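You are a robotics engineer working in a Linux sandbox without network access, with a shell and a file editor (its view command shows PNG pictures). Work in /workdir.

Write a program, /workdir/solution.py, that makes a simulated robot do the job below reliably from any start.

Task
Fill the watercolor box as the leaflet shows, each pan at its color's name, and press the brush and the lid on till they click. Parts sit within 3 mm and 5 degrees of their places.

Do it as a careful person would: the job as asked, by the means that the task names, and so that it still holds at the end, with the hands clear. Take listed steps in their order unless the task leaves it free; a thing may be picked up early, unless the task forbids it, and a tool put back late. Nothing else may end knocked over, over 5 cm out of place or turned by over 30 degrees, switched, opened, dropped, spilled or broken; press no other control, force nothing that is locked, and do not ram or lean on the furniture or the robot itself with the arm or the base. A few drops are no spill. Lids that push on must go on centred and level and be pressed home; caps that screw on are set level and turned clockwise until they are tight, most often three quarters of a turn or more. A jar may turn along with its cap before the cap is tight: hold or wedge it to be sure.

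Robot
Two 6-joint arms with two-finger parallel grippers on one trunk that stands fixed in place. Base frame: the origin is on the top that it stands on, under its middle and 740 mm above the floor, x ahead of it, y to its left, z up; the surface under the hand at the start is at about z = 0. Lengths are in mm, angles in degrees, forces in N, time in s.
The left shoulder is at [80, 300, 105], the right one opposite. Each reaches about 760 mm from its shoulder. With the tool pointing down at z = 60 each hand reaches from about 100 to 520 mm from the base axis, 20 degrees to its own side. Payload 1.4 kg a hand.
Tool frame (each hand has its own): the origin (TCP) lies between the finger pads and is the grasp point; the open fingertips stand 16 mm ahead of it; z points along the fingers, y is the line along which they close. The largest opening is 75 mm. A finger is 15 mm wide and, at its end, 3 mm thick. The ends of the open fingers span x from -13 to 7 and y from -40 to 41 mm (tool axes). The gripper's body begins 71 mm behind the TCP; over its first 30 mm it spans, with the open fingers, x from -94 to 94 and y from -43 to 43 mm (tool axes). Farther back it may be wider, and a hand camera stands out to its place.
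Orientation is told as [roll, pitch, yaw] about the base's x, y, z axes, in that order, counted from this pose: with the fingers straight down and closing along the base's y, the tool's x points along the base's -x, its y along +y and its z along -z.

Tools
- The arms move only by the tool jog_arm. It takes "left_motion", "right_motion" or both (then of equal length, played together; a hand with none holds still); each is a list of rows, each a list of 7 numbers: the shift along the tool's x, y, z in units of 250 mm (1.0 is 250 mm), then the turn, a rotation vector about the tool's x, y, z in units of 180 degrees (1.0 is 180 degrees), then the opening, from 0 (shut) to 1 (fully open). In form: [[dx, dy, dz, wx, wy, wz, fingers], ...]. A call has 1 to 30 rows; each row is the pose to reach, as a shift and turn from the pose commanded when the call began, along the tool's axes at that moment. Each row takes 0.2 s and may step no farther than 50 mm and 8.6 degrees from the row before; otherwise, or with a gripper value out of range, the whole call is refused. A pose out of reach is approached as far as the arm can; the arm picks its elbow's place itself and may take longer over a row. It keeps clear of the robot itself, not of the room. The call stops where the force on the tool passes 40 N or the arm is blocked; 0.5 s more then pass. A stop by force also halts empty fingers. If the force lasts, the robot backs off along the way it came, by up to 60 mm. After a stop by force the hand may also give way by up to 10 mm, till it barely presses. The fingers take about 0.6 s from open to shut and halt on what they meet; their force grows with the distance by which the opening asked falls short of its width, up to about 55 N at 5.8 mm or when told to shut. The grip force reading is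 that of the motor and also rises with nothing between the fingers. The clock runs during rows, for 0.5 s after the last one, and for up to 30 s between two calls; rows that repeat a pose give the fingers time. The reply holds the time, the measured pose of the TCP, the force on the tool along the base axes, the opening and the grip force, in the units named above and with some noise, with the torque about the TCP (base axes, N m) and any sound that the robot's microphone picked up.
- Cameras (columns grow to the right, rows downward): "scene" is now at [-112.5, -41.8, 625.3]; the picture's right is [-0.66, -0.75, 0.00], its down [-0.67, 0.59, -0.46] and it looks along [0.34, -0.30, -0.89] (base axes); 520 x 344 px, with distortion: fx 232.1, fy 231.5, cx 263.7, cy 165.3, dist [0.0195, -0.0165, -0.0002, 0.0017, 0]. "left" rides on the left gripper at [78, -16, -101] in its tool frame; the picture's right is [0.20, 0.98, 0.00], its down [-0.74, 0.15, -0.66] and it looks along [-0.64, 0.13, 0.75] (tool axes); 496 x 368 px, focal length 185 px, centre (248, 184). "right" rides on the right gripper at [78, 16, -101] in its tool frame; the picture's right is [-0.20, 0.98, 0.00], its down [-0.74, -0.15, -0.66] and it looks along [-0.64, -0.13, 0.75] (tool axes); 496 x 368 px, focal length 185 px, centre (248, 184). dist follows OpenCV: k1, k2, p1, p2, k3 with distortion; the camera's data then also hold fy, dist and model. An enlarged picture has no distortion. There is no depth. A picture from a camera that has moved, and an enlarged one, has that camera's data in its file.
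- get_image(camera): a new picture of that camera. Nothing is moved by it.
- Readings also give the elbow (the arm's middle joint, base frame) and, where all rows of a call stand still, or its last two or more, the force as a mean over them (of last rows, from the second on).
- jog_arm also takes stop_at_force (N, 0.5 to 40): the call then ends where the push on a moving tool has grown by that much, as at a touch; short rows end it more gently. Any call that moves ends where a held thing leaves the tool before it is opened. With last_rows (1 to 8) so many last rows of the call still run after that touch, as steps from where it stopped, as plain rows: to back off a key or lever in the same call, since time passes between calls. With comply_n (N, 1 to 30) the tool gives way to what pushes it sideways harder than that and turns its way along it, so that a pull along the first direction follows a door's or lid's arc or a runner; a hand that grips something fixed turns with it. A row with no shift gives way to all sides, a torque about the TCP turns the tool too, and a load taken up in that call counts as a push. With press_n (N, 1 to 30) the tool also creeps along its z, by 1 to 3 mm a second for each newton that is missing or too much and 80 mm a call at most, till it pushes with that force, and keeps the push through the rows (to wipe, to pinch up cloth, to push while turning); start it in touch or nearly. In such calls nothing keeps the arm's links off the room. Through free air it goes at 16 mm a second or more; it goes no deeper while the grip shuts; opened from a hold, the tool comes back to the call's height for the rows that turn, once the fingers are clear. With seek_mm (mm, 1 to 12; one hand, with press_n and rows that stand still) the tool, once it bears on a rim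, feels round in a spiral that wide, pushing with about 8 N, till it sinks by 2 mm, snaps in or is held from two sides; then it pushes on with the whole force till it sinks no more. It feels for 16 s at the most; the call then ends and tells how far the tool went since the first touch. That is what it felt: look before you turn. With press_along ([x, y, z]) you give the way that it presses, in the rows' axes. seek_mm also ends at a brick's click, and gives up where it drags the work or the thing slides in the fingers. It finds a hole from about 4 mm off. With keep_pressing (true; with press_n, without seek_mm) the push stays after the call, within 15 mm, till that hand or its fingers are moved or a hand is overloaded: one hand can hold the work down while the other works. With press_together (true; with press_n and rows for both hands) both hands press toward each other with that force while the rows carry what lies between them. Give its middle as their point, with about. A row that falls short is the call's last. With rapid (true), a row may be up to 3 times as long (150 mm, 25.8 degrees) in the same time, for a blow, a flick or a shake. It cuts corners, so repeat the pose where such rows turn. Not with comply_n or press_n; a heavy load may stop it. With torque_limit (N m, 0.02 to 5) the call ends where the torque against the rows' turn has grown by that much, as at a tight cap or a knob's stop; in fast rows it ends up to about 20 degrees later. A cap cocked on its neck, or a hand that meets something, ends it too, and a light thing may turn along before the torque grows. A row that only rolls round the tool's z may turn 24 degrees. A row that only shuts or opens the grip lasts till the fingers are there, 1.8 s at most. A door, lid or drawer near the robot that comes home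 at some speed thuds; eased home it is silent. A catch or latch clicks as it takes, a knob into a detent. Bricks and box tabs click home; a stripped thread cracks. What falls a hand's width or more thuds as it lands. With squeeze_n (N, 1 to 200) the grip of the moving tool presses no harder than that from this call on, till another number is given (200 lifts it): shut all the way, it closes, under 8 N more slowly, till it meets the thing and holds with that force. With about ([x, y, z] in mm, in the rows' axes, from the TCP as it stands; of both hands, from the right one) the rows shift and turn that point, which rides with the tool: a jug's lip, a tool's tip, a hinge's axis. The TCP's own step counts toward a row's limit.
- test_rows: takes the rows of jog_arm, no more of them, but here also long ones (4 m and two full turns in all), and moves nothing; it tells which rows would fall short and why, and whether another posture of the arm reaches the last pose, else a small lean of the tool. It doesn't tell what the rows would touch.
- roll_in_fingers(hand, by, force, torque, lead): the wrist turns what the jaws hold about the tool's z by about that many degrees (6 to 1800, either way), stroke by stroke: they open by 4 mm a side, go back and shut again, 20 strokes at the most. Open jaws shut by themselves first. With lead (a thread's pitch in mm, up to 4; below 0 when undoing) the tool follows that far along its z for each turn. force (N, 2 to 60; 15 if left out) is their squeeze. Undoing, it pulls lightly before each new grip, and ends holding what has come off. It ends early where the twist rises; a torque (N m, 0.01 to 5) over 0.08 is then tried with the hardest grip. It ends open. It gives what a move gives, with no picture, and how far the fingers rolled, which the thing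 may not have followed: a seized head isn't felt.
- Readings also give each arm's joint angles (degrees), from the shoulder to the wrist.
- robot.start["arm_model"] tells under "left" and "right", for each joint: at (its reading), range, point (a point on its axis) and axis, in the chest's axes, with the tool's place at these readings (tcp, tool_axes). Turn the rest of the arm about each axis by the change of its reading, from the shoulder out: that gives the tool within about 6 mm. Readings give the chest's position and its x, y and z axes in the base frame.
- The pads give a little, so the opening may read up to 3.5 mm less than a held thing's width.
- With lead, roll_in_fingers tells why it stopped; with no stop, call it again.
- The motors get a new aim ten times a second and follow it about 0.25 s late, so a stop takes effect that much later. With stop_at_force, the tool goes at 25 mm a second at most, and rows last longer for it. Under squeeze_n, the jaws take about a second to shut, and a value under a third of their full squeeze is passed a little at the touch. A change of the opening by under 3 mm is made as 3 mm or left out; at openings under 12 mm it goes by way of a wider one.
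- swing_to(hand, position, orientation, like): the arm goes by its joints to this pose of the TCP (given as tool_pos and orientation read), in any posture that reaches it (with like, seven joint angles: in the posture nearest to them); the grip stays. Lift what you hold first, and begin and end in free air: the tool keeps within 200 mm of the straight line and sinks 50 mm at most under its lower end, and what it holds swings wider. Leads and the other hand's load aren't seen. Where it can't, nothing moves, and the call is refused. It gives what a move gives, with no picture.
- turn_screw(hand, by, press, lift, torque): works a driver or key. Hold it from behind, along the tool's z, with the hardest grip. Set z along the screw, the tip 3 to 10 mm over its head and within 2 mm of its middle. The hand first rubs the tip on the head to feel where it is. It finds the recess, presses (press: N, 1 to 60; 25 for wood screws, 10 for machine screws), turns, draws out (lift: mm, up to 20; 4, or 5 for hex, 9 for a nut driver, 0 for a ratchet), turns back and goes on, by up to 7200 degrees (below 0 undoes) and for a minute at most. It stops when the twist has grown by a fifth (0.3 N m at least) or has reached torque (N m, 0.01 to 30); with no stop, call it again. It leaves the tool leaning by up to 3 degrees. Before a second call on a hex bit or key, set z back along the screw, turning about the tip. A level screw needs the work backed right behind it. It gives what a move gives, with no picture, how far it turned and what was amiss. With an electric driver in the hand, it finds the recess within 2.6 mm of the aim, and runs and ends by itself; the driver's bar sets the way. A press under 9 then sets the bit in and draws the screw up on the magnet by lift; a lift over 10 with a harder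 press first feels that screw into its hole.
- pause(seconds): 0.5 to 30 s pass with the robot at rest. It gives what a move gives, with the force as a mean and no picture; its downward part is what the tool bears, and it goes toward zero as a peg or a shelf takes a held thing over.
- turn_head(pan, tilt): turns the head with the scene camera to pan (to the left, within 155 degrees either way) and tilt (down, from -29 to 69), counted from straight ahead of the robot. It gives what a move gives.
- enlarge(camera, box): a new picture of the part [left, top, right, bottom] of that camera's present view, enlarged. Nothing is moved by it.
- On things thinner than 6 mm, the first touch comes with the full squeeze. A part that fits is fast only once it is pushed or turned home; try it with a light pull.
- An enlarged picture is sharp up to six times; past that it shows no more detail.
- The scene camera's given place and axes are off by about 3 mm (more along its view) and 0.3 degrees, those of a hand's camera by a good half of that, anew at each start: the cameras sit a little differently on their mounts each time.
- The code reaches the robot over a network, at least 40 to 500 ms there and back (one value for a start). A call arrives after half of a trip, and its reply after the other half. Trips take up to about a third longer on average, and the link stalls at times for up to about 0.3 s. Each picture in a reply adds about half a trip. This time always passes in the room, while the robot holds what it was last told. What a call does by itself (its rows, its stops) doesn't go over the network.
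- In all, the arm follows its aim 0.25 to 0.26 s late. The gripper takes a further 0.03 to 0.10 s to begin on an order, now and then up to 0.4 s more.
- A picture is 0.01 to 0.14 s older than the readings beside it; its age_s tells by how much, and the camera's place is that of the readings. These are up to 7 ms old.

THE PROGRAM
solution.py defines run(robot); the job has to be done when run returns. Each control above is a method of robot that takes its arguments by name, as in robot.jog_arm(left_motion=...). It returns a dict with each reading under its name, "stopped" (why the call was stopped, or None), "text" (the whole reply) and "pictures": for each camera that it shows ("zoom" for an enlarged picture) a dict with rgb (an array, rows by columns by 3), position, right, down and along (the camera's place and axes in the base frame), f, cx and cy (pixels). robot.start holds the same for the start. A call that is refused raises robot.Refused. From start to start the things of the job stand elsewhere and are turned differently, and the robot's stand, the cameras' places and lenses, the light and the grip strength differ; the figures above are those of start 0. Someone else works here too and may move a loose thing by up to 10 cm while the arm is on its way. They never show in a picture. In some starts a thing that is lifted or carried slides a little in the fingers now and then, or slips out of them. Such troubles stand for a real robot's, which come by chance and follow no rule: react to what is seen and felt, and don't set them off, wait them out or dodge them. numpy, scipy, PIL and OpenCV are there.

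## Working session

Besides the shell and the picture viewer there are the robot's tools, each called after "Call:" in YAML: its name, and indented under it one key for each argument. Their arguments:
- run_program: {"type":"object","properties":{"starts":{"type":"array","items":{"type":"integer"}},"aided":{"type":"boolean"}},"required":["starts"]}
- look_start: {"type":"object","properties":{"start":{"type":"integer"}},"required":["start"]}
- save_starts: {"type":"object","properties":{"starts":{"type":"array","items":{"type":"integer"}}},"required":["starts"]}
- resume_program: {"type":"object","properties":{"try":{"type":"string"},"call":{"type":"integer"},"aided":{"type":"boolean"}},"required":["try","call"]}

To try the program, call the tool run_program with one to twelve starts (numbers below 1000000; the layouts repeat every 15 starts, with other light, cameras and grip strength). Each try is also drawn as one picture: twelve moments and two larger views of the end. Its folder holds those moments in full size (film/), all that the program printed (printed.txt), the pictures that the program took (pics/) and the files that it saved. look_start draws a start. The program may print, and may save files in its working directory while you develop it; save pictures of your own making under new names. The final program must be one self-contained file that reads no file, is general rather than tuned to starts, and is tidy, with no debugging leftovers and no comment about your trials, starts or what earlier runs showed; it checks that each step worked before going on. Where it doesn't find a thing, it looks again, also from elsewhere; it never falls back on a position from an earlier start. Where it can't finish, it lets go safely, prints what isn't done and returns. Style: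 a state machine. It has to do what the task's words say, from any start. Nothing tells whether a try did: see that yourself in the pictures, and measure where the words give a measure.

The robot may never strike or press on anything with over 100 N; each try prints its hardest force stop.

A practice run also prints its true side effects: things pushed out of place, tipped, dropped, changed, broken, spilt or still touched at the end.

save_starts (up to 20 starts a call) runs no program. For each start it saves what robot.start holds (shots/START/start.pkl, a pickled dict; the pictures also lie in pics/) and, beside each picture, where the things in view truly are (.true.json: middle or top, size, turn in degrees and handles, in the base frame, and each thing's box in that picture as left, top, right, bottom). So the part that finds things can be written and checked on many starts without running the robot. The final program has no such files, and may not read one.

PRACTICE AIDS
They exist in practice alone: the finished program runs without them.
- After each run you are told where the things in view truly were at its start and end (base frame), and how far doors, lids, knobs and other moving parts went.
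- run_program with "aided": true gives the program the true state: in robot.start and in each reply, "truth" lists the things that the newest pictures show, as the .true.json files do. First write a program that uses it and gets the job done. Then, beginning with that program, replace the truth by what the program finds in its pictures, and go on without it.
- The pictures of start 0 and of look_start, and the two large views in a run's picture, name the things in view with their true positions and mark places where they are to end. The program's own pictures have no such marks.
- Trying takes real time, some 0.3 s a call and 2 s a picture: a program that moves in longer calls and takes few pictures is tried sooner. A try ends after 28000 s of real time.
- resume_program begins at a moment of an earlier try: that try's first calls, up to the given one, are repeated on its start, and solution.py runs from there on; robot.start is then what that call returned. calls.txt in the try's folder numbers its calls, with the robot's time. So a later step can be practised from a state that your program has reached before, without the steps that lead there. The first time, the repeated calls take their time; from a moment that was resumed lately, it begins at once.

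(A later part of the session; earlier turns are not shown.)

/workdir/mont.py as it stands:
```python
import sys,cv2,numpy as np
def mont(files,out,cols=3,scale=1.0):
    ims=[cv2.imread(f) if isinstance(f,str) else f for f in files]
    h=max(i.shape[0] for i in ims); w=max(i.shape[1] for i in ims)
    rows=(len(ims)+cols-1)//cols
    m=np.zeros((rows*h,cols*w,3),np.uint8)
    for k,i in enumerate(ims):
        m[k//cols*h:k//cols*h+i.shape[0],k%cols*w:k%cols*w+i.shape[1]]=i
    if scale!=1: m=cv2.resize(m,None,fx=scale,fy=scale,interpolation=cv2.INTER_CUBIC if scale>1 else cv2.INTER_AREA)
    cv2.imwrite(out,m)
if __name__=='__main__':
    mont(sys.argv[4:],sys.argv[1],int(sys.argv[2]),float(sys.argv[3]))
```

```bash
cd /workdir/dev; ls -la; cat lib.py feas.py; cat x7.py
```

```text
total 220804
drwxr-xr-x 2 agent agent     4096 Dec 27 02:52 .
drwxr-xr-x 9 agent agent     4096 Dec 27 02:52 ..
-rw-r--r-- 1 agent agent 17560046 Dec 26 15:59 V0.pkl
-rw-r--r-- 1 agent agent     6014 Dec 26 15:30 ba0.py
-rw-r--r-- 1 agent agent     1757 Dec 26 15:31 ba1.py
-rw-r--r-- 1 agent agent     1901 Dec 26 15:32 ba2.py
-rw-r--r-- 1 agent agent      832 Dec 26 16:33 collect.py
-rw-r--r-- 1 agent agent    15487 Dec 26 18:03 colours.pkl
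-rw-r--r-- 1 agent agent    16131 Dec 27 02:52 e1.py
-rw-r--r-- 1 agent agent    21349 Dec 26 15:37 err1.pkl
-rw-r--r-- 1 agent agent     1841 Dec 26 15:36 err1.py
-rw-r--r-- 1 agent agent     1490 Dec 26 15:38 err2.py
-rw-r--r-- 1 agent agent     1822 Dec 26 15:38 err3.py
-rw-r--r-- 1 agent agent     2606 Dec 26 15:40 exp1.py
-rw-r--r-- 1 agent agent     1828 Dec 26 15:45 f1.txt
-rw-r--r-- 1 agent agent     1389 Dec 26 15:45 f2.txt
-rw-r--r-- 1 agent agent     1784 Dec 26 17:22 feas.py
-rw-r--r-- 1 agent agent     1626 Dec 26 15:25 kin.py
-rw-r--r-- 1 agent agent     2552 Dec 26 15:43 leaflets.pkl
-rw-r--r-- 1 agent agent     7882 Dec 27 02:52 lib.py
-rw-r--r-- 1 agent agent     4645 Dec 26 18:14 log.py
-rw-r--r-- 1 agent agent     1363 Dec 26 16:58 map.py
-rw-r--r-- 1 agent agent      298 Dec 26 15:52 mk.py
-rw-r--r-- 1 agent agent    33080 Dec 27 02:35 paints.pkl
-rw-r--r-- 1 agent agent   197454 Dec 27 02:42 selfc.pkl
-rw-r--r-- 1 agent agent     1736 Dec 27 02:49 t.py
-rw-r--r-- 1 agent agent      930 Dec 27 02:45 t2.py
-rw-r--r-- 1 agent agent     1168 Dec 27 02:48 t3.py
-rw-r--r-- 1 agent agent      559 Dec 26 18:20 t4.py
-rw-r--r-- 1 agent agent      376 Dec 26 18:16 t5.py
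-rw-r--r-- 1 agent agent      442 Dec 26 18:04 t6.py
-rw-r--r-- 1 agent agent     1283 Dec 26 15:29 util.py
-rw-r--r-- 1 agent agent      440 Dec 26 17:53 v1.py
-rw-r--r-- 1 agent agent 68683540 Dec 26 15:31 views0.pkl
-rw-r--r-- 1 agent agent 69682037 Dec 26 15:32 views1.pkl
-rw-r--r-- 1 agent agent 69682037 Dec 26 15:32 views2.pkl
-rw-r--r-- 1 agent agent     9157 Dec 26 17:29 x0.py
-rw-r--r-- 1 agent agent      891 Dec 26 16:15 x1.py
-rw-r--r-- 1 agent agent     7918 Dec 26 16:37 x2.py
-rw-r--r-- 1 agent agent     4528 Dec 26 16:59 x3.py
-rw-r--r-- 1 agent agent     3572 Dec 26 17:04 x4.py
-rw-r--r-- 1 agent agent     3455 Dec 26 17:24 x5.py
-rw-r--r-- 1 agent agent     4890 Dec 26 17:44 x6.py
-rw-r--r-- 1 agent agent     1496 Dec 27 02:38 x7.py
import glob,sys,pickle,json,time
sys.path.insert(0,'/workdir')
from mont import mont
for f in sorted(glob.glob('/workdir/src/p*.py')): exec(compile(open(f).read(),f,'exec'))
COLOURS=WARM_ROW+COOL_ROW
np.set_printoptions(suppress=True,linewidth=200,precision=2)
def q6(hand,j):
    s=-SIDE[hand]
    return np.array([s*j[0],j[1],j[3],j[4],s*(j[5]-90),s*j[6]])
def start(s): return pickle.load(open(f'/workdir/shots/{s}/start.pkl','rb'))
def truth(s):
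    th={}
    for c in ['scene','left','right']:
        for t in json.load(open(f'/workdir/shots/{s}/pics/000_{c}.true.json'))['things']: th[t['name']]=t
    return th
def loadpic(f):
    p=json.load(open(f[:-4]+'.json')); p['rgb']=cv2.imread(f)[:,:,::-1]; return View.of(p)
def dots(im,px,col=(0,255,0),s=1,r=10):
    for u in px.reshape(-1,2):
        if abs(u).max()<5000: cv2.circle(im,(int((u[0]*s-.5)*16),int((u[1]*s-.5)*16)),r,col,-1,cv2.LINE_AA,4)
    return im
def bgr(v,s=1): return cv2.resize(v.rgb[:,:,::-1],None,fx=s,fy=s,interpolation=cv2.INTER_CUBIC)
def data(run): return pickle.load(open(f'/workdir/runs/{run}/data.pkl','rb'))
def texture(v,pose,xr,yr,s=8,g=2):
    xs=np.arange(xr[0],xr[1],1/s); ys=np.arange(yr[1],yr[0],-1/s)
    P=np.stack(list(np.meshgrid(xs,ys))+[np.zeros((len(ys),len(xs)))],-1)
    im=np.ascontiguousarray(sample(v.rgb,v.show(carry(pose,P.reshape(-1,3))).reshape(P.shape[:2]+(2,)))[:,:,::-1])
    for x in range(int(np.ceil(xr[0]/g))*g,int(xr[1]),g):
        for y in range(int(np.ceil(yr[0]/g))*g,int(yr[1]),g):
            im[int(round((yr[1]-y)*s))%len(ys),int(round((x-xr[0])*s))%len(xs)]=(0,255,0) if x%(5*g) and y%(5*g) else (255,0,255)
    return im
def overlay(v,outline,pose,s=1):
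    p,sh=edge_points(outline,carry(inverse(pose),v.camera[:3,3]))
    return dots(bgr(v,s),v.show(carry(pose,p[sh])),s=s,r=12)
def cover_of(hand,tool,width,blocks=()):
    b=hand_balls(hand,round(width)); return (carry(tool,b[:,:3]),b[:,3]+0.7),blocks
def residuals(v,outline,pose,cover,layer='white',reach=0.8):
    eye=v.camera[:3,3]; p,sh=edge_points(outline,carry(inverse(pose),eye)); P=carry(pose,p)
    px=v.show(P); use=sh&~hidden(eye,P,*cover)&v.holds(px,3)
    al=v.show(carry(pose,p+outline[:,ALONG]*.1))-px; ac=np.c_[al[:,1],-al[:,0]]/np.hypot(*al.T)[:,None]
    sc=v.focal/carry(inverse(v.camera),P)[:,2]
    o,s=edge_offsets(v,layer,px,ac,max(1.5,reach*np.median(sc))); return o/sc,s,use
def sloop(size,nominal,z,step,bright='inside',shows='all',at=(0,0)):
    o=loop(nominal,(0,0,z),step,bright,shows); o[:,:2]=o[:,:2]*np.array(size)/nominal+at; return o
def tune(make,x0,things,views,layer='white',reaches=(1.5,1,.7,.5,.5),far=330,wts=0.01,fixz=True):
    """things: list of (x,y,yaw,z,[views])"""
    n=len(x0); x=np.r_[x0,np.ravel([t[:3] for t in things])]; xi=x.copy()
    for reach in reaches:
        M=[]
        for k,t in enumerate(things):
            pose=flat(*x[n+3*k:n+3+3*k],t[3]); O=make(x[:n])
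            for v,cov in (t[4] if len(t)>4 else views):
                if np.linalg.norm(v.camera[:3,3]-pose[:3,3])>far or not v.holds(v.show(pose[:3,3]),5): continue
                o,s,u=residuals(v,O,pose,cov,layer,reach); u&=s>0.15
                p,_=edge_points(O,carry(inverse(pose),v.camera[:3,3]))
                P=carry(pose,p); px=v.show(P); al=v.show(carry(pose,p+O[:,ALONG]*.1))-px; ac=np.c_[al[:,1],-al[:,0]]/np.hypot(*al.T)[:,None]
                sc=v.focal/carry(inverse(v.camera),P)[:,2]
                M.append((k,v,u,(px+ac*(o*sc)[:,None])[u],ac[u]))
        def f(y):
            O=make(y[:n]); out=[]
            for k,v,u,m,ac in M:
                pose=flat(*y[n+3*k:n+3+3*k],things[k][3]); p,_=edge_points(O[u],carry(inverse(pose),v.camera[:3,3]))
                out.append(((v.show(carry(pose,p))-m)*ac).sum(1))
            return np.concatenate(out+[(y-xi)*wts])
        r=least_squares(f,x,loss='soft_l1',f_scale=.3,max_nfev=12); x=r.x
    print(len(M),len(r.fun),np.median(abs(r.fun)).round(2),x[:n]); print((x-xi)[n:].reshape(-1,3).round(1).tolist())
    return x
def replay(s,run='007',quiet=False):
    S=start(s); D=data(f'{run}_start{s}')
    class R: start=S
    arm=Arm(R,'right'); th=truth(s); T=flat(*th['watercolor tray']['centre'][:2],th['watercolor tray']['yaw'])
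    d=[d for d in D if d[0] in COLOURS][1]; arm.width=d[5]; arm.find_fingertips(View(*d[1][1]))
    def views(d,i):
        arm.joints=d[3]; vs=[View(*x) for x in i]
        for v in vs: v.camera=arm.pose@arm.mount
        return vs
    for d in D:
        if d[0]=='tray':
            v=views(d,[d[1]]); g=v[0].camera@inverse(d[1][2])@d[4]
            f=fit_outline(v,OUTLINES['tray'],g,(20,20,10,3,3,5),4,cover_of('right',arm.pose,75)); arm.learn(f.pose,T,(1,1,.6,.2,.2,.25))
        if d[0] in COLOURS and apart(d[6],d[7])<3:
            v=views(d,d[1])[1:]; O=OUTLINES['pan']
            pl=grid(np.arange(-6,6.1,1),np.arange(-6,6.1,1),(-2,0,2))+(*d[6][:2,3],yaw_of(d[6])); g=flat(*pl[outline_contrast(v[0],O[::2],pl,2).argmax()])
            f=fit_outline(v,O,g,(5,5,3,1.5,1.5,3),1,cover_of('right',arm.pose,d[5]))
            if not quiet: print(d[0][:4],'%.2f'%f.share,motion_of(inverse(d[6])@f.pose),f.spread)
            arm.learn(f.pose,d[6],(1,1,1,2,2,.6))
    return {d[0]:(views(d,d[1]),cover_of('right',arm.pose,d[5]),d[6]) for d in D if d[0] not in('tray','survey')}
def tune6(make,x0,obs,layer,reaches=(3,2,1.2,.8,.6,.5),wts=0.01):
    """obs: list of (view,pose,cover,spread6); free pose for each picture"""
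    n=len(x0); x=np.r_[x0,np.zeros(6*len(obs))]; xi=x.copy(); W=np.r_[np.zeros(n)+wts,np.concatenate([0.5/np.array(o[3],float) for o in obs])]
    for reach in reaches:
        M=[]; O=make(x[:n])
        for k,(v,p0,cov,_) in enumerate(obs):
            pose=p0@nudge(x[n+6*k:n+6+6*k]); o,s,u=residuals(v,O,pose,cov,layer,reach); u&=s>0.15
            p,_=edge_points(O,carry(inverse(pose),v.camera[:3,3]))
            P=carry(pose,p); px=v.show(P); al=v.show(carry(pose,p+O[:,ALONG]*.1))-px; ac=np.c_[al[:,1],-al[:,0]]/np.hypot(*al.T)[:,None]
            sc=v.focal/carry(inverse(v.camera),P)[:,2]
            M.append((k,v,u,(px+ac*(o*sc)[:,None])[u],ac[u]))
        def f(y):
            O=make(y[:n]); out=[]
            for k,v,u,m,ac in M:
                pose=obs[k][1]@nudge(y[n+6*k:n+6+6*k]); p,_=edge_points(O[u],carry(inverse(pose),v.camera[:3,3]))
                out.append(((v.show(carry(pose,p))-m)*ac).sum(1))
            return np.concatenate(out+[(y-xi)*W])
        r=least_squares(f,x,loss='soft_l1',f_scale=.4,max_nfev=8); x=r.x
    print(len(M),len(r.fun),np.median(abs(r.fun)).round(2),x[:n]); print(x[n:].reshape(-1,6).round(1))
    return x[:n],[o[1]@nudge(m) for o,m in zip(obs,x[n:].reshape(-1,6))]
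KEY={'vial':'amber vial','cup':'steel water cup','dish':'square mixing dish','brush':'travel brush','lid':'clear lid','tray':'watercolor tray'}
def tpose(th,name):
    t=th.get(KEY.get(name,name+' paint pan'))
    if t: return flat(t['centre'][0],t['centre'][1],t['yaw'],t['centre'][2] if name=='brush' else t['foot_top_z'][0])
def fake_arms(s,joints=None):
    class R: start=start(s%15)
    arms={h:Arm(R,h) for h in SIDE}
    for h in joints or (): arms[h].joints=joints[h]
    return arms
def surveys(run):
    s=int(run.split('start')[1]); S=[d for d in data(run) if d[0]=='survey']
    return [(View(*d[1]),list(fake_arms(s,d[2]).values())) for d in S],S[-1][3],S[0][4]
def unpack(p): return View(cv2.imdecode(p[0],1),p[1],p[2])
def looks(run,a,b): return [d for d in data(run) if a<=d[0]<=b and d[1]!='scene']
def sheet(ims,f,cols=3,w=None):
    h=max(i.shape[0] for i in ims); W=max(i.shape[1] for i in ims); rows=(len(ims)+cols-1)//cols
    S=np.zeros((h*rows,W*cols,3),np.uint8)
    for k,i in enumerate(ims): S[k//cols*h:k//cols*h+i.shape[0],k%cols*W:k%cols*W+i.shape[1]]=i
    if w: S=cv2.resize(S,None,fx=w/S.shape[1],fy=w/S.shape[1],interpolation=cv2.INTER_AREA)
    cv2.imwrite('/workdir/pics/'+f,S)
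from lib import *
LF=pickle.load(open('leaflets.pkl','rb'))
def layout(s):
    th=truth(s); parts=job_parts()
    for p in parts:
        p.pose=tpose(th,p.name)
    by={p.name:p for p in parts}
    if s==5: by['purple'].pose=flat(109,385,20)
    if s==10: by['brush'].pose=flat(495,129,5,17)
    L=LF[s]; L=L[0] if isinstance(L,tuple) else L
    if np.shape(L)!=(4,4): L=flat(*L[:3])
    return parts,tpose(th,'tray'),L,fake_arms(s)
def room_of(arm,arms,parts,tray,L,skip=None):
    B=blocks_of('tray',tray)+blocks_of('leaflet',L)
    for p in parts:
        if p.pose is not None and p is not skip: B+=blocks_of(p.kind,p.pose)
    o=[a for a in arms.values() if a is not arm][0].balls()
    return Room(arm,B,(np.vstack([o[0],POLE_BALLS[:,:3]]),np.r_[o[1],POLE_BALLS[:,3]]))
if __name__=='__main__':
  for s in range(15):
    parts,tray,L,arms=layout(s); out=[]
    for a in arms.values():
        t0=time.time(); r=room_of(a,arms,parts,tray,L); b=hand_balls(a.hand,75)
        w=r.route(PARKED,b,30); out.append(f'{r.left_at([a.joints,PARKED],b).round()} {None if w is None else len(w)} {time.time()-t0:.1f}s'); a.joints=PARKED
    t0=time.time()
    for p in parts:
        if p.pose is None: out.append(p.name+'?'); continue
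        c={}
        for a in arms.values():
            r=room_of(a,arms,parts,tray,L,p); A=grip_costs(r,p.kind,p.pose,12,1).min(1); B=grip_costs(r,p.kind,tray@p.seat,4,.3).min(1); G=np.array([g.cost for g in grips(p.kind)])
            c[a.hand[0]]=((A+B+G).min(),(A+G).min(),(B+G).min())
        h=min(c,key=lambda h:c[h][0])
        out.append(f'{p.name[:3]}:{h}{c[h][0]:.0f}' if np.isfinite(c[h][0]) else f'{p.name[:3]}:X'+str({h:np.round(v[1:]).tolist() for h,v in c.items()}))
        p.pose=tray@p.seat
    print(s,*out,f'{time.time()-t0:.0f}s')
import pickle,time
def run(robot):
    t0=time.time(); rng=np.random.default_rng(int(abs(robot.start['right_tool_pos'][0])*1000)%9973)
    arms=[Arm(robot,h) for h in SIDE]; out=[]
    for arm in arms:
        up=arm.read_pose
        arm.follow(spaced(arm.hand,np.array([arm.joints,TUCKED,PARKED])),45)
    while time.time()-t0<150:
        arm=arms[rng.integers(2)]; s=SIDE[arm.hand]
        if rng.random()<0.7:
            r=rng.uniform(70,190); a=np.radians(rng.uniform(-120,120)); p=(60+r*np.cos(a),300*s+r*np.sin(a))
        else: p=(rng.uniform(40,170),rng.uniform(-130,130))
        tool=flat(*p,rng.uniform(0,360),8)@turn(Y,rng.choice([0,0,10,-10,20,-20,30,-30]))@DOWN@shift(z=-16)
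        q=joints_for(arm.hand,np.array([shift(z=z)@tool for z in (90,60,40,30,20,10,0)]))
        if joint_room(q).min()<2: continue
        room=Room(arm,[],(POLE_BALLS[:,:3],POLE_BALLS[:,3])); left=room.left_at(q,hand_balls(arm.hand,45)[:12])
        if not -30<left[-1]<25: continue
        mid=np.r_[q[0][0],TUCKED[1:5],q[0][5]]
        way=np.vstack([np.linspace(arm.joints,mid,9)[1:],np.linspace(mid,q[0],5)[1:-1],q])
        rows=[[*(motion_of(inverse(arm.read_pose)@P)/((250,)*3+(180,)*3)).tolist(),0.6] for P in tool_pose(arm.hand,way)]
        try: r=robot.test_rows(**{arm.hand+'_motion':rows})
        except robot.Refused as e: out.append((arm.hand,q,left,'REF '+str(e))); continue
        out.append((arm.hand,q,left,r['text']))
    pickle.dump(out,open('tests.pkl','wb')); print(len(out))
```

```bash
cd /workdir; ls runs | tail -30; cat runs/021*/log.txt | head -120; cat shots/1/*.true.json 2>/dev/null | head -5; ls shots/1 shots/1/pics
```

```text
014_start27
014_start28
015_start2
015_start4
015_start6
015_start7
016_start2
016_start4
016_start6
016_start7
017_start2
017_start4
017_start6
018_start4
018_start7
019_start0
019_start1
019_start11
019_start12
019_start13
019_start14
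019_start2
019_start3
019_start5
019_start7
019_start8
019_start9
020_start3
020_start8
021_start3
shots/1:
pics
start.pkl

shots/1/pics:
000_left.json
000_left.png
000_left.true.json
000_right.json
000_right.png
000_right.true.json
000_scene.json
000_scene.png
000_scene.true.jsoncat: 'runs/021*/log.txt': No such file or directory
```

```bash
cd /workdir/dev; cat x6.py; cat x5.py; cat ../runs/018_start4/printed.txt | head -60; cat ../runs/017_start2/printed.txt | head -50
```

```text
def snap(E,arm,tag,point=None,zoom=1):
    v=arm.look(point,zoom); E.data.append(('snap',pack(v),tag,arm.pose,arm.width,{n:E.robot.pose(n) for n in ('lid','brush','tray')},getattr(arm,'held',None))); return v
KK=np.array([200,200,110,10,10,8.])
TIP=[0,0,16]
def jac(hand,q):
    F=joint_frames(hand,q); p=carry(F[-1],TIP)
    return np.array([np.r_[np.cross(f[:3,a],p-f[:3,3])/1000,f[:3,a]] for f,a in zip(F,JOINT_AXES)])
def against(arm,pose,force):
    q=arm.posture_for(pose); return q+np.degrees(jac(arm.hand,q)[:,:3]@force/KK)
class Seq:
    def __init__(s,E,arm): s.E,s.arm,s.cmd=E,arm,arm.read_pose; s.log('start')
    def log(s,tag):
        a=s.arm; r=s.E.robot.last; w=np.r_[r[a.hand+'_ft_force'],r[a.hand+'_torque']]
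        s.E.data.append(('log',tag,joints_for(a.hand,s.cmd),a.joints,w,a.pose))
    def play(s,Q,tag):
        a=s.arm; P=tool_pose(a.hand,np.array(Q)); rows=[[*(motion_of(inverse(s.cmd)@p)/((250,)*3+(180,)*3)).tolist(),a.opening/75] for p in P]
        r=s.E.robot.jog_arm(**{a.hand+'_motion':rows}); a.note(r); s.cmd=P[-1]; s.log(tag)
        if r['stopped']: print('STOP',r['stopped'][:70]); s.cmd=a.read_pose; a.slide(shift(z=50)@a.pose); raise Trouble('stop')
def attempt(E,arm,roll,opening,lean,press,way,length):
    p=E.by['lid']; E.robot.get_image(camera='scene'); p.pose=E.robot.pose('lid'); b=arm_base(arm.hand)[:3,3]
    best=None; score=-1e9
    L=grid(np.linspace(-120,120,61),np.linspace(-60,60,31),(38,)); ins=np.minimum(130.5-abs(L[:,0]),70.5-abs(L[:,1])); pts=carry(p.pose,L); r=np.hypot(*(pts-b)[:,:2].T); keep=(r<r.min()+45)&(ins<30)
    pts,ins,r=pts[keep],ins[keep],r[keep]; out=np.degrees(np.arctan2(*(pts-b)[:,1::-1].T)); B=hand_balls(arm.hand,opening)
    for sg in (1,-1):
        R=flat(pts[:,0],pts[:,1],out,38)@turn(Y,-lean)@turn(Z,roll*sg)@DOWN
        tip=np.array([-4*np.sign(R[0,2,0]) if roll<85 else 0,np.sign(R[0,2,1])*opening/2,16]); tool=R@shift(*-tip)
        q=arm.posture_for(np.array([shift(z=30)@tool,tool,shift(z=8)@tool]))
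        ok=(joint_room(q).min(0)>8)&(q[...,2].min(0)>42)&(E.room(arm,p).left_at(q,B).min(0)>0)&(E.room(arm).left_at(q[2],B)>3)
        sc=np.where(ok,np.minimum(ins,22)-r/6,-1e9); i=sc.argmax()
        if sc[i]>score: score=sc[i]; best=pts[i],tool[i],q[:,i],tip; info='ins %d sg %d elbow %d'%(ins[i],sg,q[1,i,2])
    if best is None: print('no pose',roll,opening,lean); return
    c,tool,q,TIP[:]=best
    if not E.go(arm,q[0],opening): print('no way'); return
    arm.slide(shift(z=12)@tool); F0=arm.force; snap(E,arm,'drag hover'); S=Seq(E,arm)
    d=(b-c)*(1,1,0); d/=np.linalg.norm(d); d=turn(Z,way)[:3,:3]@d; N=np.array([0,0,-press]); pull=0.3*press
    S.play([against(arm,shift(z=h)@tool,N*0) for h in (6,0)]+[against(arm,tool,N*k) for k in np.r_[np.linspace(0,1,8)[1:],1]],'pressed'); snap(E,arm,'pressed'); p0=arm.pose; F1=arm.force
    log=[]; loc=carry(inverse(p.pose),c)
    for a0 in (0,length/2):
        S.play([against(arm,shift(*d*s)@tool,N+d*pull*min(1,s/15)) for s in a0+np.linspace(0,length/2,7)[1:]],'dragged'); E.robot.get_image(camera='scene')
        log.append('%.0f F%.0f/%.0f'%((carry(E.robot.pose('lid'),loc)-c)@d,-(arm.force-F0)@d,(arm.force-F0)[2]))
    snap(E,arm,'dragged'); end=shift(*d*length)@tool
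    S.play([against(arm,end,(N+d*pull)*k) for k in (.75,.5,.25,0)]+[against(arm,shift(z=h)@end,N*0) for h in (10,20,30,40,40,40)],'up'); E.robot.get_image(camera='scene')
    n=E.robot.pose('lid')
    print(info,'r%d'%np.hypot(*(c-b)[:2]),'roll',roll,'open',opening,'lean',lean,'N',press,'way',way,'F',(F1-F0).round(),*log,'end %.0f'%((carry(n,loc)-c)@d),round(yaw_of(n)-yaw_of(p.pose)))
def push_back(E,arm,back):
    p=E.by['lid']; p.pose=E.robot.pose('lid'); b=arm_base(arm.hand)[:3,3]
    c=min(carry(p.pose,grid((-45,45),(-70.5,70.5),(15,))),key=lambda c:np.linalg.norm(c-b)); out=np.degrees(np.arctan2(*(c-b)[1::-1]))
    tool=flat(c[0],c[1],out,22)@turn(Y,-62)@turn(Z,90)@DOWN@shift(z=-16)
    if E.go(arm,arm.posture_for(shift(-18,0,25)@tool),0):
        arm.slide(shift(-18)@tool,shift(back-5)@tool,shift(back-25,0,35)@tool,step=6); E.robot.get_image(camera='scene')
def run(robot):
    E=Exp(robot); t0=time.time(); x=round(E.tray[0,3])
    try:
        for a in E.arms.values(): E.park(a,(0,))
        arm=E.arms['right']; arm.find_fingertips(arm.look(carry(arm.pose,(0,0,8)),2.5))
        E.calib(arm); E.sync(); E.y0=E.robot.pose('lid')[1,3]
        V=[(90,32,50),(65,36,50),(70,32,55),(60,38,48)]; x0=E.robot.pose('lid')[0,3]
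        for press in (8,5,11):
            for v in V:
                try:
                    attempt(E,arm,*v,press,0,44)
                    back=x0-E.robot.pose('lid')[0,3]
                    if back>15: push_back(E,arm,back)
                except Trouble as e: print(v,e)
        robot.turn_head(pan=150,tilt=-20); robot.get_image(camera='scene')
    finally:
        E.save(); print('real',round(time.time()-t0))
def tz(E,p): return E.robot.truth[KEY.get(p.name,p.name+' paint pan')]
def snap(E,arm,tag,point=None,zoom=1):
    v=arm.look(point,zoom); E.data.append(('snap',pack(v),tag,arm.pose,arm.width,{n:E.robot.pose(n) for n in ('lid','brush','tray')},getattr(arm,'held',None))); return v
def down(arm): return (arm.read_pose[:3,:3].T@(0,0,-1)).tolist()

def attempt(E,arm,press,way,length,lean0):
    p=E.by['lid']; E.robot.get_image(camera='scene'); p.pose=E.robot.pose('lid'); b=arm_base(arm.hand)[:3,3]
    c=min(carry(p.pose,grid((-108,108),(-48,48),(40,))),key=lambda c:np.linalg.norm(c-b)); out=np.degrees(np.arctan2(*(c-b)[1::-1]))
    best=None
    for lean in (20,25,30,35,40,45,50,55,60,65):
        for sg in (1,-1):
            tool=flat(c[0],c[1],out,c[2])@turn(Y,-lean)@turn(Z,90*sg)@DOWN@shift(z=-16)
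            q=arm.posture_for(np.array([shift(z=30)@tool,tool]))
            if best is None and joint_room(q).min()>8 and q[:,2].min()>lean0 and E.room(arm,p).left_at(q,hand_balls(arm.hand,0)).min()>0: best=lean,tool,q
    if best is None: print('no pose',np.hypot(*(c-b)[:2])); return
    lean,tool,q=best
    if not E.go(arm,q[0],0): print('no way'); return
    arm.slide(shift(z=2)@tool); F0=arm.force; snap(E,arm,'drag hover')
    d=(b-c)*(1,1,0); d/=np.linalg.norm(d); d=turn(Z,way)[:3,:3]@d; P=arm.read_pose; p0=arm.pose
    r=arm.play([P]*8+[shift(*d*s)@P for s in np.linspace(0,length,13)[1:]],press_n=press,press_along=down(arm))
    F2=arm.force; mv=(arm.pose-p0)[:3,3]; snap(E,arm,'dragged'); E.robot.get_image(camera='scene'); m=E.robot.pose('lid')
    arm.play(between(arm.read_pose,shift(z=45)@arm.read_pose,10)); E.robot.get_image(camera='scene')
    n=E.robot.pose('lid'); loc=carry(inverse(p.pose),c)
    print('dist %d'%np.hypot(*(c-b)[:2]),'lean',lean,'press',press,'way',way,F2-F0,'tool',mv.round(0),'spot',(carry(m,loc)-c)[:2].round(),(carry(n,loc)-c)[:2].round(),round(yaw_of(n)-yaw_of(p.pose)),r['stopped'])
def rows_test(E,arm):
    b=arm_base(arm.hand)[:3,3]; out=[]
    assert E.go(arm,arm.posture_for(flat(b[0]+230,b[1],0,110)@DOWN))
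    for roll in (0,50,-50,100,-100):
      for lean,side in ((0,0),(-15,0),(-30,0),(15,0),(0,25),(0,-25)):
        for z in (12,70):
            T=np.array([flat(b[0]+r,b[1],0,z)@turn(X,side)@turn(Y,-lean)@turn(Z,roll)@DOWN@shift(z=-16) for r in np.arange(260,39,-10)]); q=joints_for(arm.hand,T); ok=joint_room(q)>0
            if not ok.any(): continue
            rows=[[*(motion_of(inverse(arm.read_pose)@x)/((250,)*3+(180,)*3)).tolist(),0.5] for x in T[ok]]
            r=E.robot.test_rows(**{arm.hand+'_motion':rows}); out.append((roll,lean,side,z,q[ok],r['text']))
    pickle.dump(out,open('rows.pkl','wb'))
def run(robot):
    E=Exp(robot); t0=time.time(); x=round(E.tray[0,3])
    try:
        for a in E.arms.values(): print(E.park(a,(0,)),end=' ')
        arm=E.arms['right']; arm.find_fingertips(arm.look(carry(arm.pose,(0,0,8)),2.5))
        V={503:[(12,65,60,70),(20,65,60,70),(15,20,50,70)],523:[(20,70,60,65),(12,70,60,65),(25,20,50,65)],485:[(8,70,60,70),(15,70,60,90),(15,0,50,70)],457:[(15,70,60,70),(10,0,40,70)]}.get(x,[(10,70,60,70),(15,70,60,70),(15,0,40,70)])
        if V:
            E.calib(arm); E.sync()
            for v in V:
                try: attempt(E,arm,*v)
                except Trouble as e: print(v,e)
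        robot.turn_head(pan=150,tilt=-20); robot.get_image(camera='scene')
    finally:
        E.save(); print('real',round(time.time()-t0))
ins 14 sg 1 elbow 69 r677 roll 90 open 32 lean 50 N 8 way 0 F [ 3.  1. 11.] 11 F12/6 31 F12/6 end 31 -5
STOP stopped in row 4 (right hand): the force on the tool passed its limit 
(65, 36, 50) stop
ins 14 sg 1 elbow 75 r667 roll 70 open 32 lean 55 N 8 way 0 F [ 1.  1. 11.] 9 F6/8 18 F11/6 end 18 -2
ins 22 sg 1 elbow 56 r675 roll 60 open 38 lean 48 N 8 way 0 F [ 0.  0. 12.] 0 F4/12 0 F8/7 end 0 0
ins 14 sg 1 elbow 75 r665 roll 90 open 32 lean 50 N 5 way 0 F [-1.  0.  8.] 1 F8/5 1 F7/3 end 1 0
STOP stopped in row 5 (right hand): the held thing left the tool; the comma
(65, 36, 50) stop
ins 14 sg 1 elbow 77 r661 roll 70 open 32 lean 55 N 5 way 0 F [-0. -0.  8.] 13 F4/5 31 F5/6 end 31 -4
ins 22 sg 1 elbow 61 r667 roll 60 open 38 lean 48 N 5 way 0 F [6. 1. 8.] 0 F7/6 0 F9/3 end 0 0
ins 14 sg 1 elbow 78 r657 roll 90 open 32 lean 50 N 11 way 0 F [ 6.  2. 14.] 9 F15/13 29 F14/14 end 28 -4
STOP stopped in row 4 (right hand): the force on the tool passed its limit 
(65, 36, 50) stop
ins 14 sg 1 elbow 80 r654 roll 70 open 32 lean 55 N 11 way 0 F [-10.  -2.  18.] 6 F-5/17 6 F5/11 end 6 0
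ins 22 sg 1 elbow 65 r658 roll 60 open 38 lean 48 N 11 way 0 F [ 3.  3. 20.] 1 F13/18 1 F19/12 end 1 0
real 453
r650 roll 35 open 70 lean 50 N 10 way 75 F [-10.  -4.  15.] -0 F-1/14 -0 F3/12 end -0 0
no pose 0 0 45
STOP stopped in row 6 (right hand): the force on the tool passed its limit 
(90, 0, 50) stop
r628 roll 90 open 40 lean 50 N 10 way 75 F [-7.  1. 15.] 14 F8/10 15 F10/8 end 15 2
r648 roll 45 open 60 lean 55 N 10 way 75 F [-9. -1. 19.] -0 F5/13 -0 F5/12 end 3 1
no pose 90 0 35
r650 roll 35 open 70 lean 50 N 5 way 75 F [8. 4. 8.] -0 F5/8 -0 F9/5 end -0 0
no pose 0 0 45
r650 roll 90 open 0 lean 50 N 5 way 75 F [-4. -0.  4.] -0 F4/5 -0 F2/-3 end -0 0
r627 roll 90 open 40 lean 50 N 5 way 75 F [-0.  1.  6.] -0 F2/5 -0 F7/8 end -0 0
r650 roll 45 open 60 lean 55 N 5 way 75 F [-0.  1.  9.] 1 F5/4 3 F5/4 end 3 1
no pose 90 0 35
real 239
```

```bash
cd /workdir/dev; time python3 feas.py 2>&1 | tail -20
```

```text
0 [44. 23.] 10 0.0s [44. 23.] 9 0.0s ora:r1 pin:r2 yel:r1 red:r1 pur:r1 tea:r1 bro:r1 blu:r1 gre:r1 bla:r1 via:r1 dis:r3 cup:r0 bru:r1 lid:r1 4s
1 [27. 23.] 9 0.0s [44. 23.] 9 0.0s ora:l5 pin:l5 yel:l1 red:l9 pur:X{'l': [2.0, 3.0], 'r': [0.0, inf]} tea:l1 bro:l4 blu:l1 gre:l2 bla:l5 via:l4 dis:l7 cup:l6 bru:l2 lid:X{'l': [inf, 2.0], 'r': [inf, inf]} 3s
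2 [-2. 23.] 19 0.3s [44. 23.] 9 0.0s ora:r5 pin:r4 yel:r7 red:r4 pur:r5 tea:r4 bro:r2 blu:r5 gre:r2 bla:r2 via:r3 dis:r9 cup:r4 bru:l6 lid:X{'l': [inf, inf], 'r': [inf, 2.0]} 4s
3 [44. 23.] 10 0.0s [44. 23.] 9 0.0s ora:r1 pin:r1 yel:r2 red:r4 pur:r1 tea:r1 bro:r1 blu:r2 gre:r1 bla:r1 via:r1 dis:r4 cup:r0 bru:r1 lid:r1 6s
4 [-18.  23.] 10 0.2s [44. 23.] 10 0.0s ora:r2 pin:r4 yel:r2 red:r8 pur:r5 tea:r2 bro:r2 blu:l4 gre:r2 bla:r4 via:r5 dis:r8 cup:r8 bru:r4 lid:X{'l': [inf, 8.0], 'r': [inf, 3.0]} 4s
5 [44. 23.] 15 0.0s [44. 23.] 9 0.0s ora:l1 pin:l1 yel:l2 red:l1 pur:l8 tea:l2 bro:l3 blu:l2 gre:l1 bla:l1 via:l1 dis:l1 cup:l0 bru:l1 lid:r1 6s
6 [-11.  23.] 14 0.2s [44. 23.] 9 0.0s ora:r1 pin:r5 yel:r1 red:r2 pur:r2 tea:r2 bro:r3 blu:r5 gre:r3 bla:r7 via:r1 dis:r6 cup:r2 bru:r4 lid:X{'l': [inf, inf], 'r': [inf, 3.0]} 5s
7 [-3. 23.] 19 0.5s [44. 23.] 9 0.0s ora:r4 pin:r2 yel:r5 red:r4 pur:r2 tea:r6 bro:r4 blu:X{'l': [0.0, inf], 'r': [2.0, inf]} gre:r7 bla:r3 via:r1 dis:l3 cup:l2 bru:r3 lid:X{'l': [inf, inf], 'r': [inf, 3.0]} 4s
8 [44. 23.] 9 0.1s [44. 23.] 9 0.1s ora:r1 pin:r3 yel:r1 red:r2 pur:r1 tea:r1 bro:r1 blu:r2 gre:r1 bla:r1 via:r1 dis:r2 cup:r2 bru:r1 lid:r1 7s
9 [44. 23.] 9 0.0s [44. 23.] 9 0.0s ora:r1 pin:r2 yel:r2 red:r3 pur:r1 tea:r1 bro:r2 blu:l2 gre:r1 bla:r1 via:r1 dis:r3 cup:r0 bru:r1 lid:r1 6s
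10 [44. 23.] 10 0.0s [44. 23.] 9 0.0s ora:r6 pin:r8 yel:X{'l': [1.0, inf], 'r': [0.0, 5.0]} red:r4 pur:r5 tea:l3 bro:r2 blu:r4 gre:r2 bla:r2 via:r3 dis:r4 cup:r0 bru:X{'l': [inf, 2.0], 'r': [inf, 2.0]} lid:X{'l': [inf, inf], 'r': [inf, 2.0]} 5s
11 [44. 23.] 9 0.1s [44. 23.] 9 0.1s ora:r3 pin:r1 yel:r1 red:l8 pur:r1 tea:r1 bro:r2 blu:r1 gre:r1 bla:r4 via:r1 dis:r2 cup:r0 bru:r1 lid:r1 6s
12 [44. 23.] 10 0.0s [44. 23.] 9 0.0s ora:r1 pin:r8 yel:r2 red:r3 pur:r1 tea:r1 bro:r1 blu:r2 gre:r1 bla:r1 via:r1 dis:X{'l': [0.0, inf], 'r': [inf, 1.0]} cup:r0 bru:r1 lid:r0 6s
13 [44. 23.] 10 0.0s [44. 23.] 9 0.0s ora:r1 pin:r3 yel:r2 red:r5 pur:r1 tea:r1 bro:r1 blu:r2 gre:r1 bla:r1 via:r8 dis:r3 cup:r0 bru:r1 lid:r3 6s
14 [44. 23.] 9 0.0s [44. 23.] 9 0.1s ora:r1 pin:r2 yel:r1 red:r2 pur:r1 tea:r1 bro:r1 blu:r1 gre:r1 bla:r1 via:r1 dis:r2 cup:r0 bru:r1 lid:r1 5s
real	1m19.128s
user	1m23.531s
sys	0m4.649s
```

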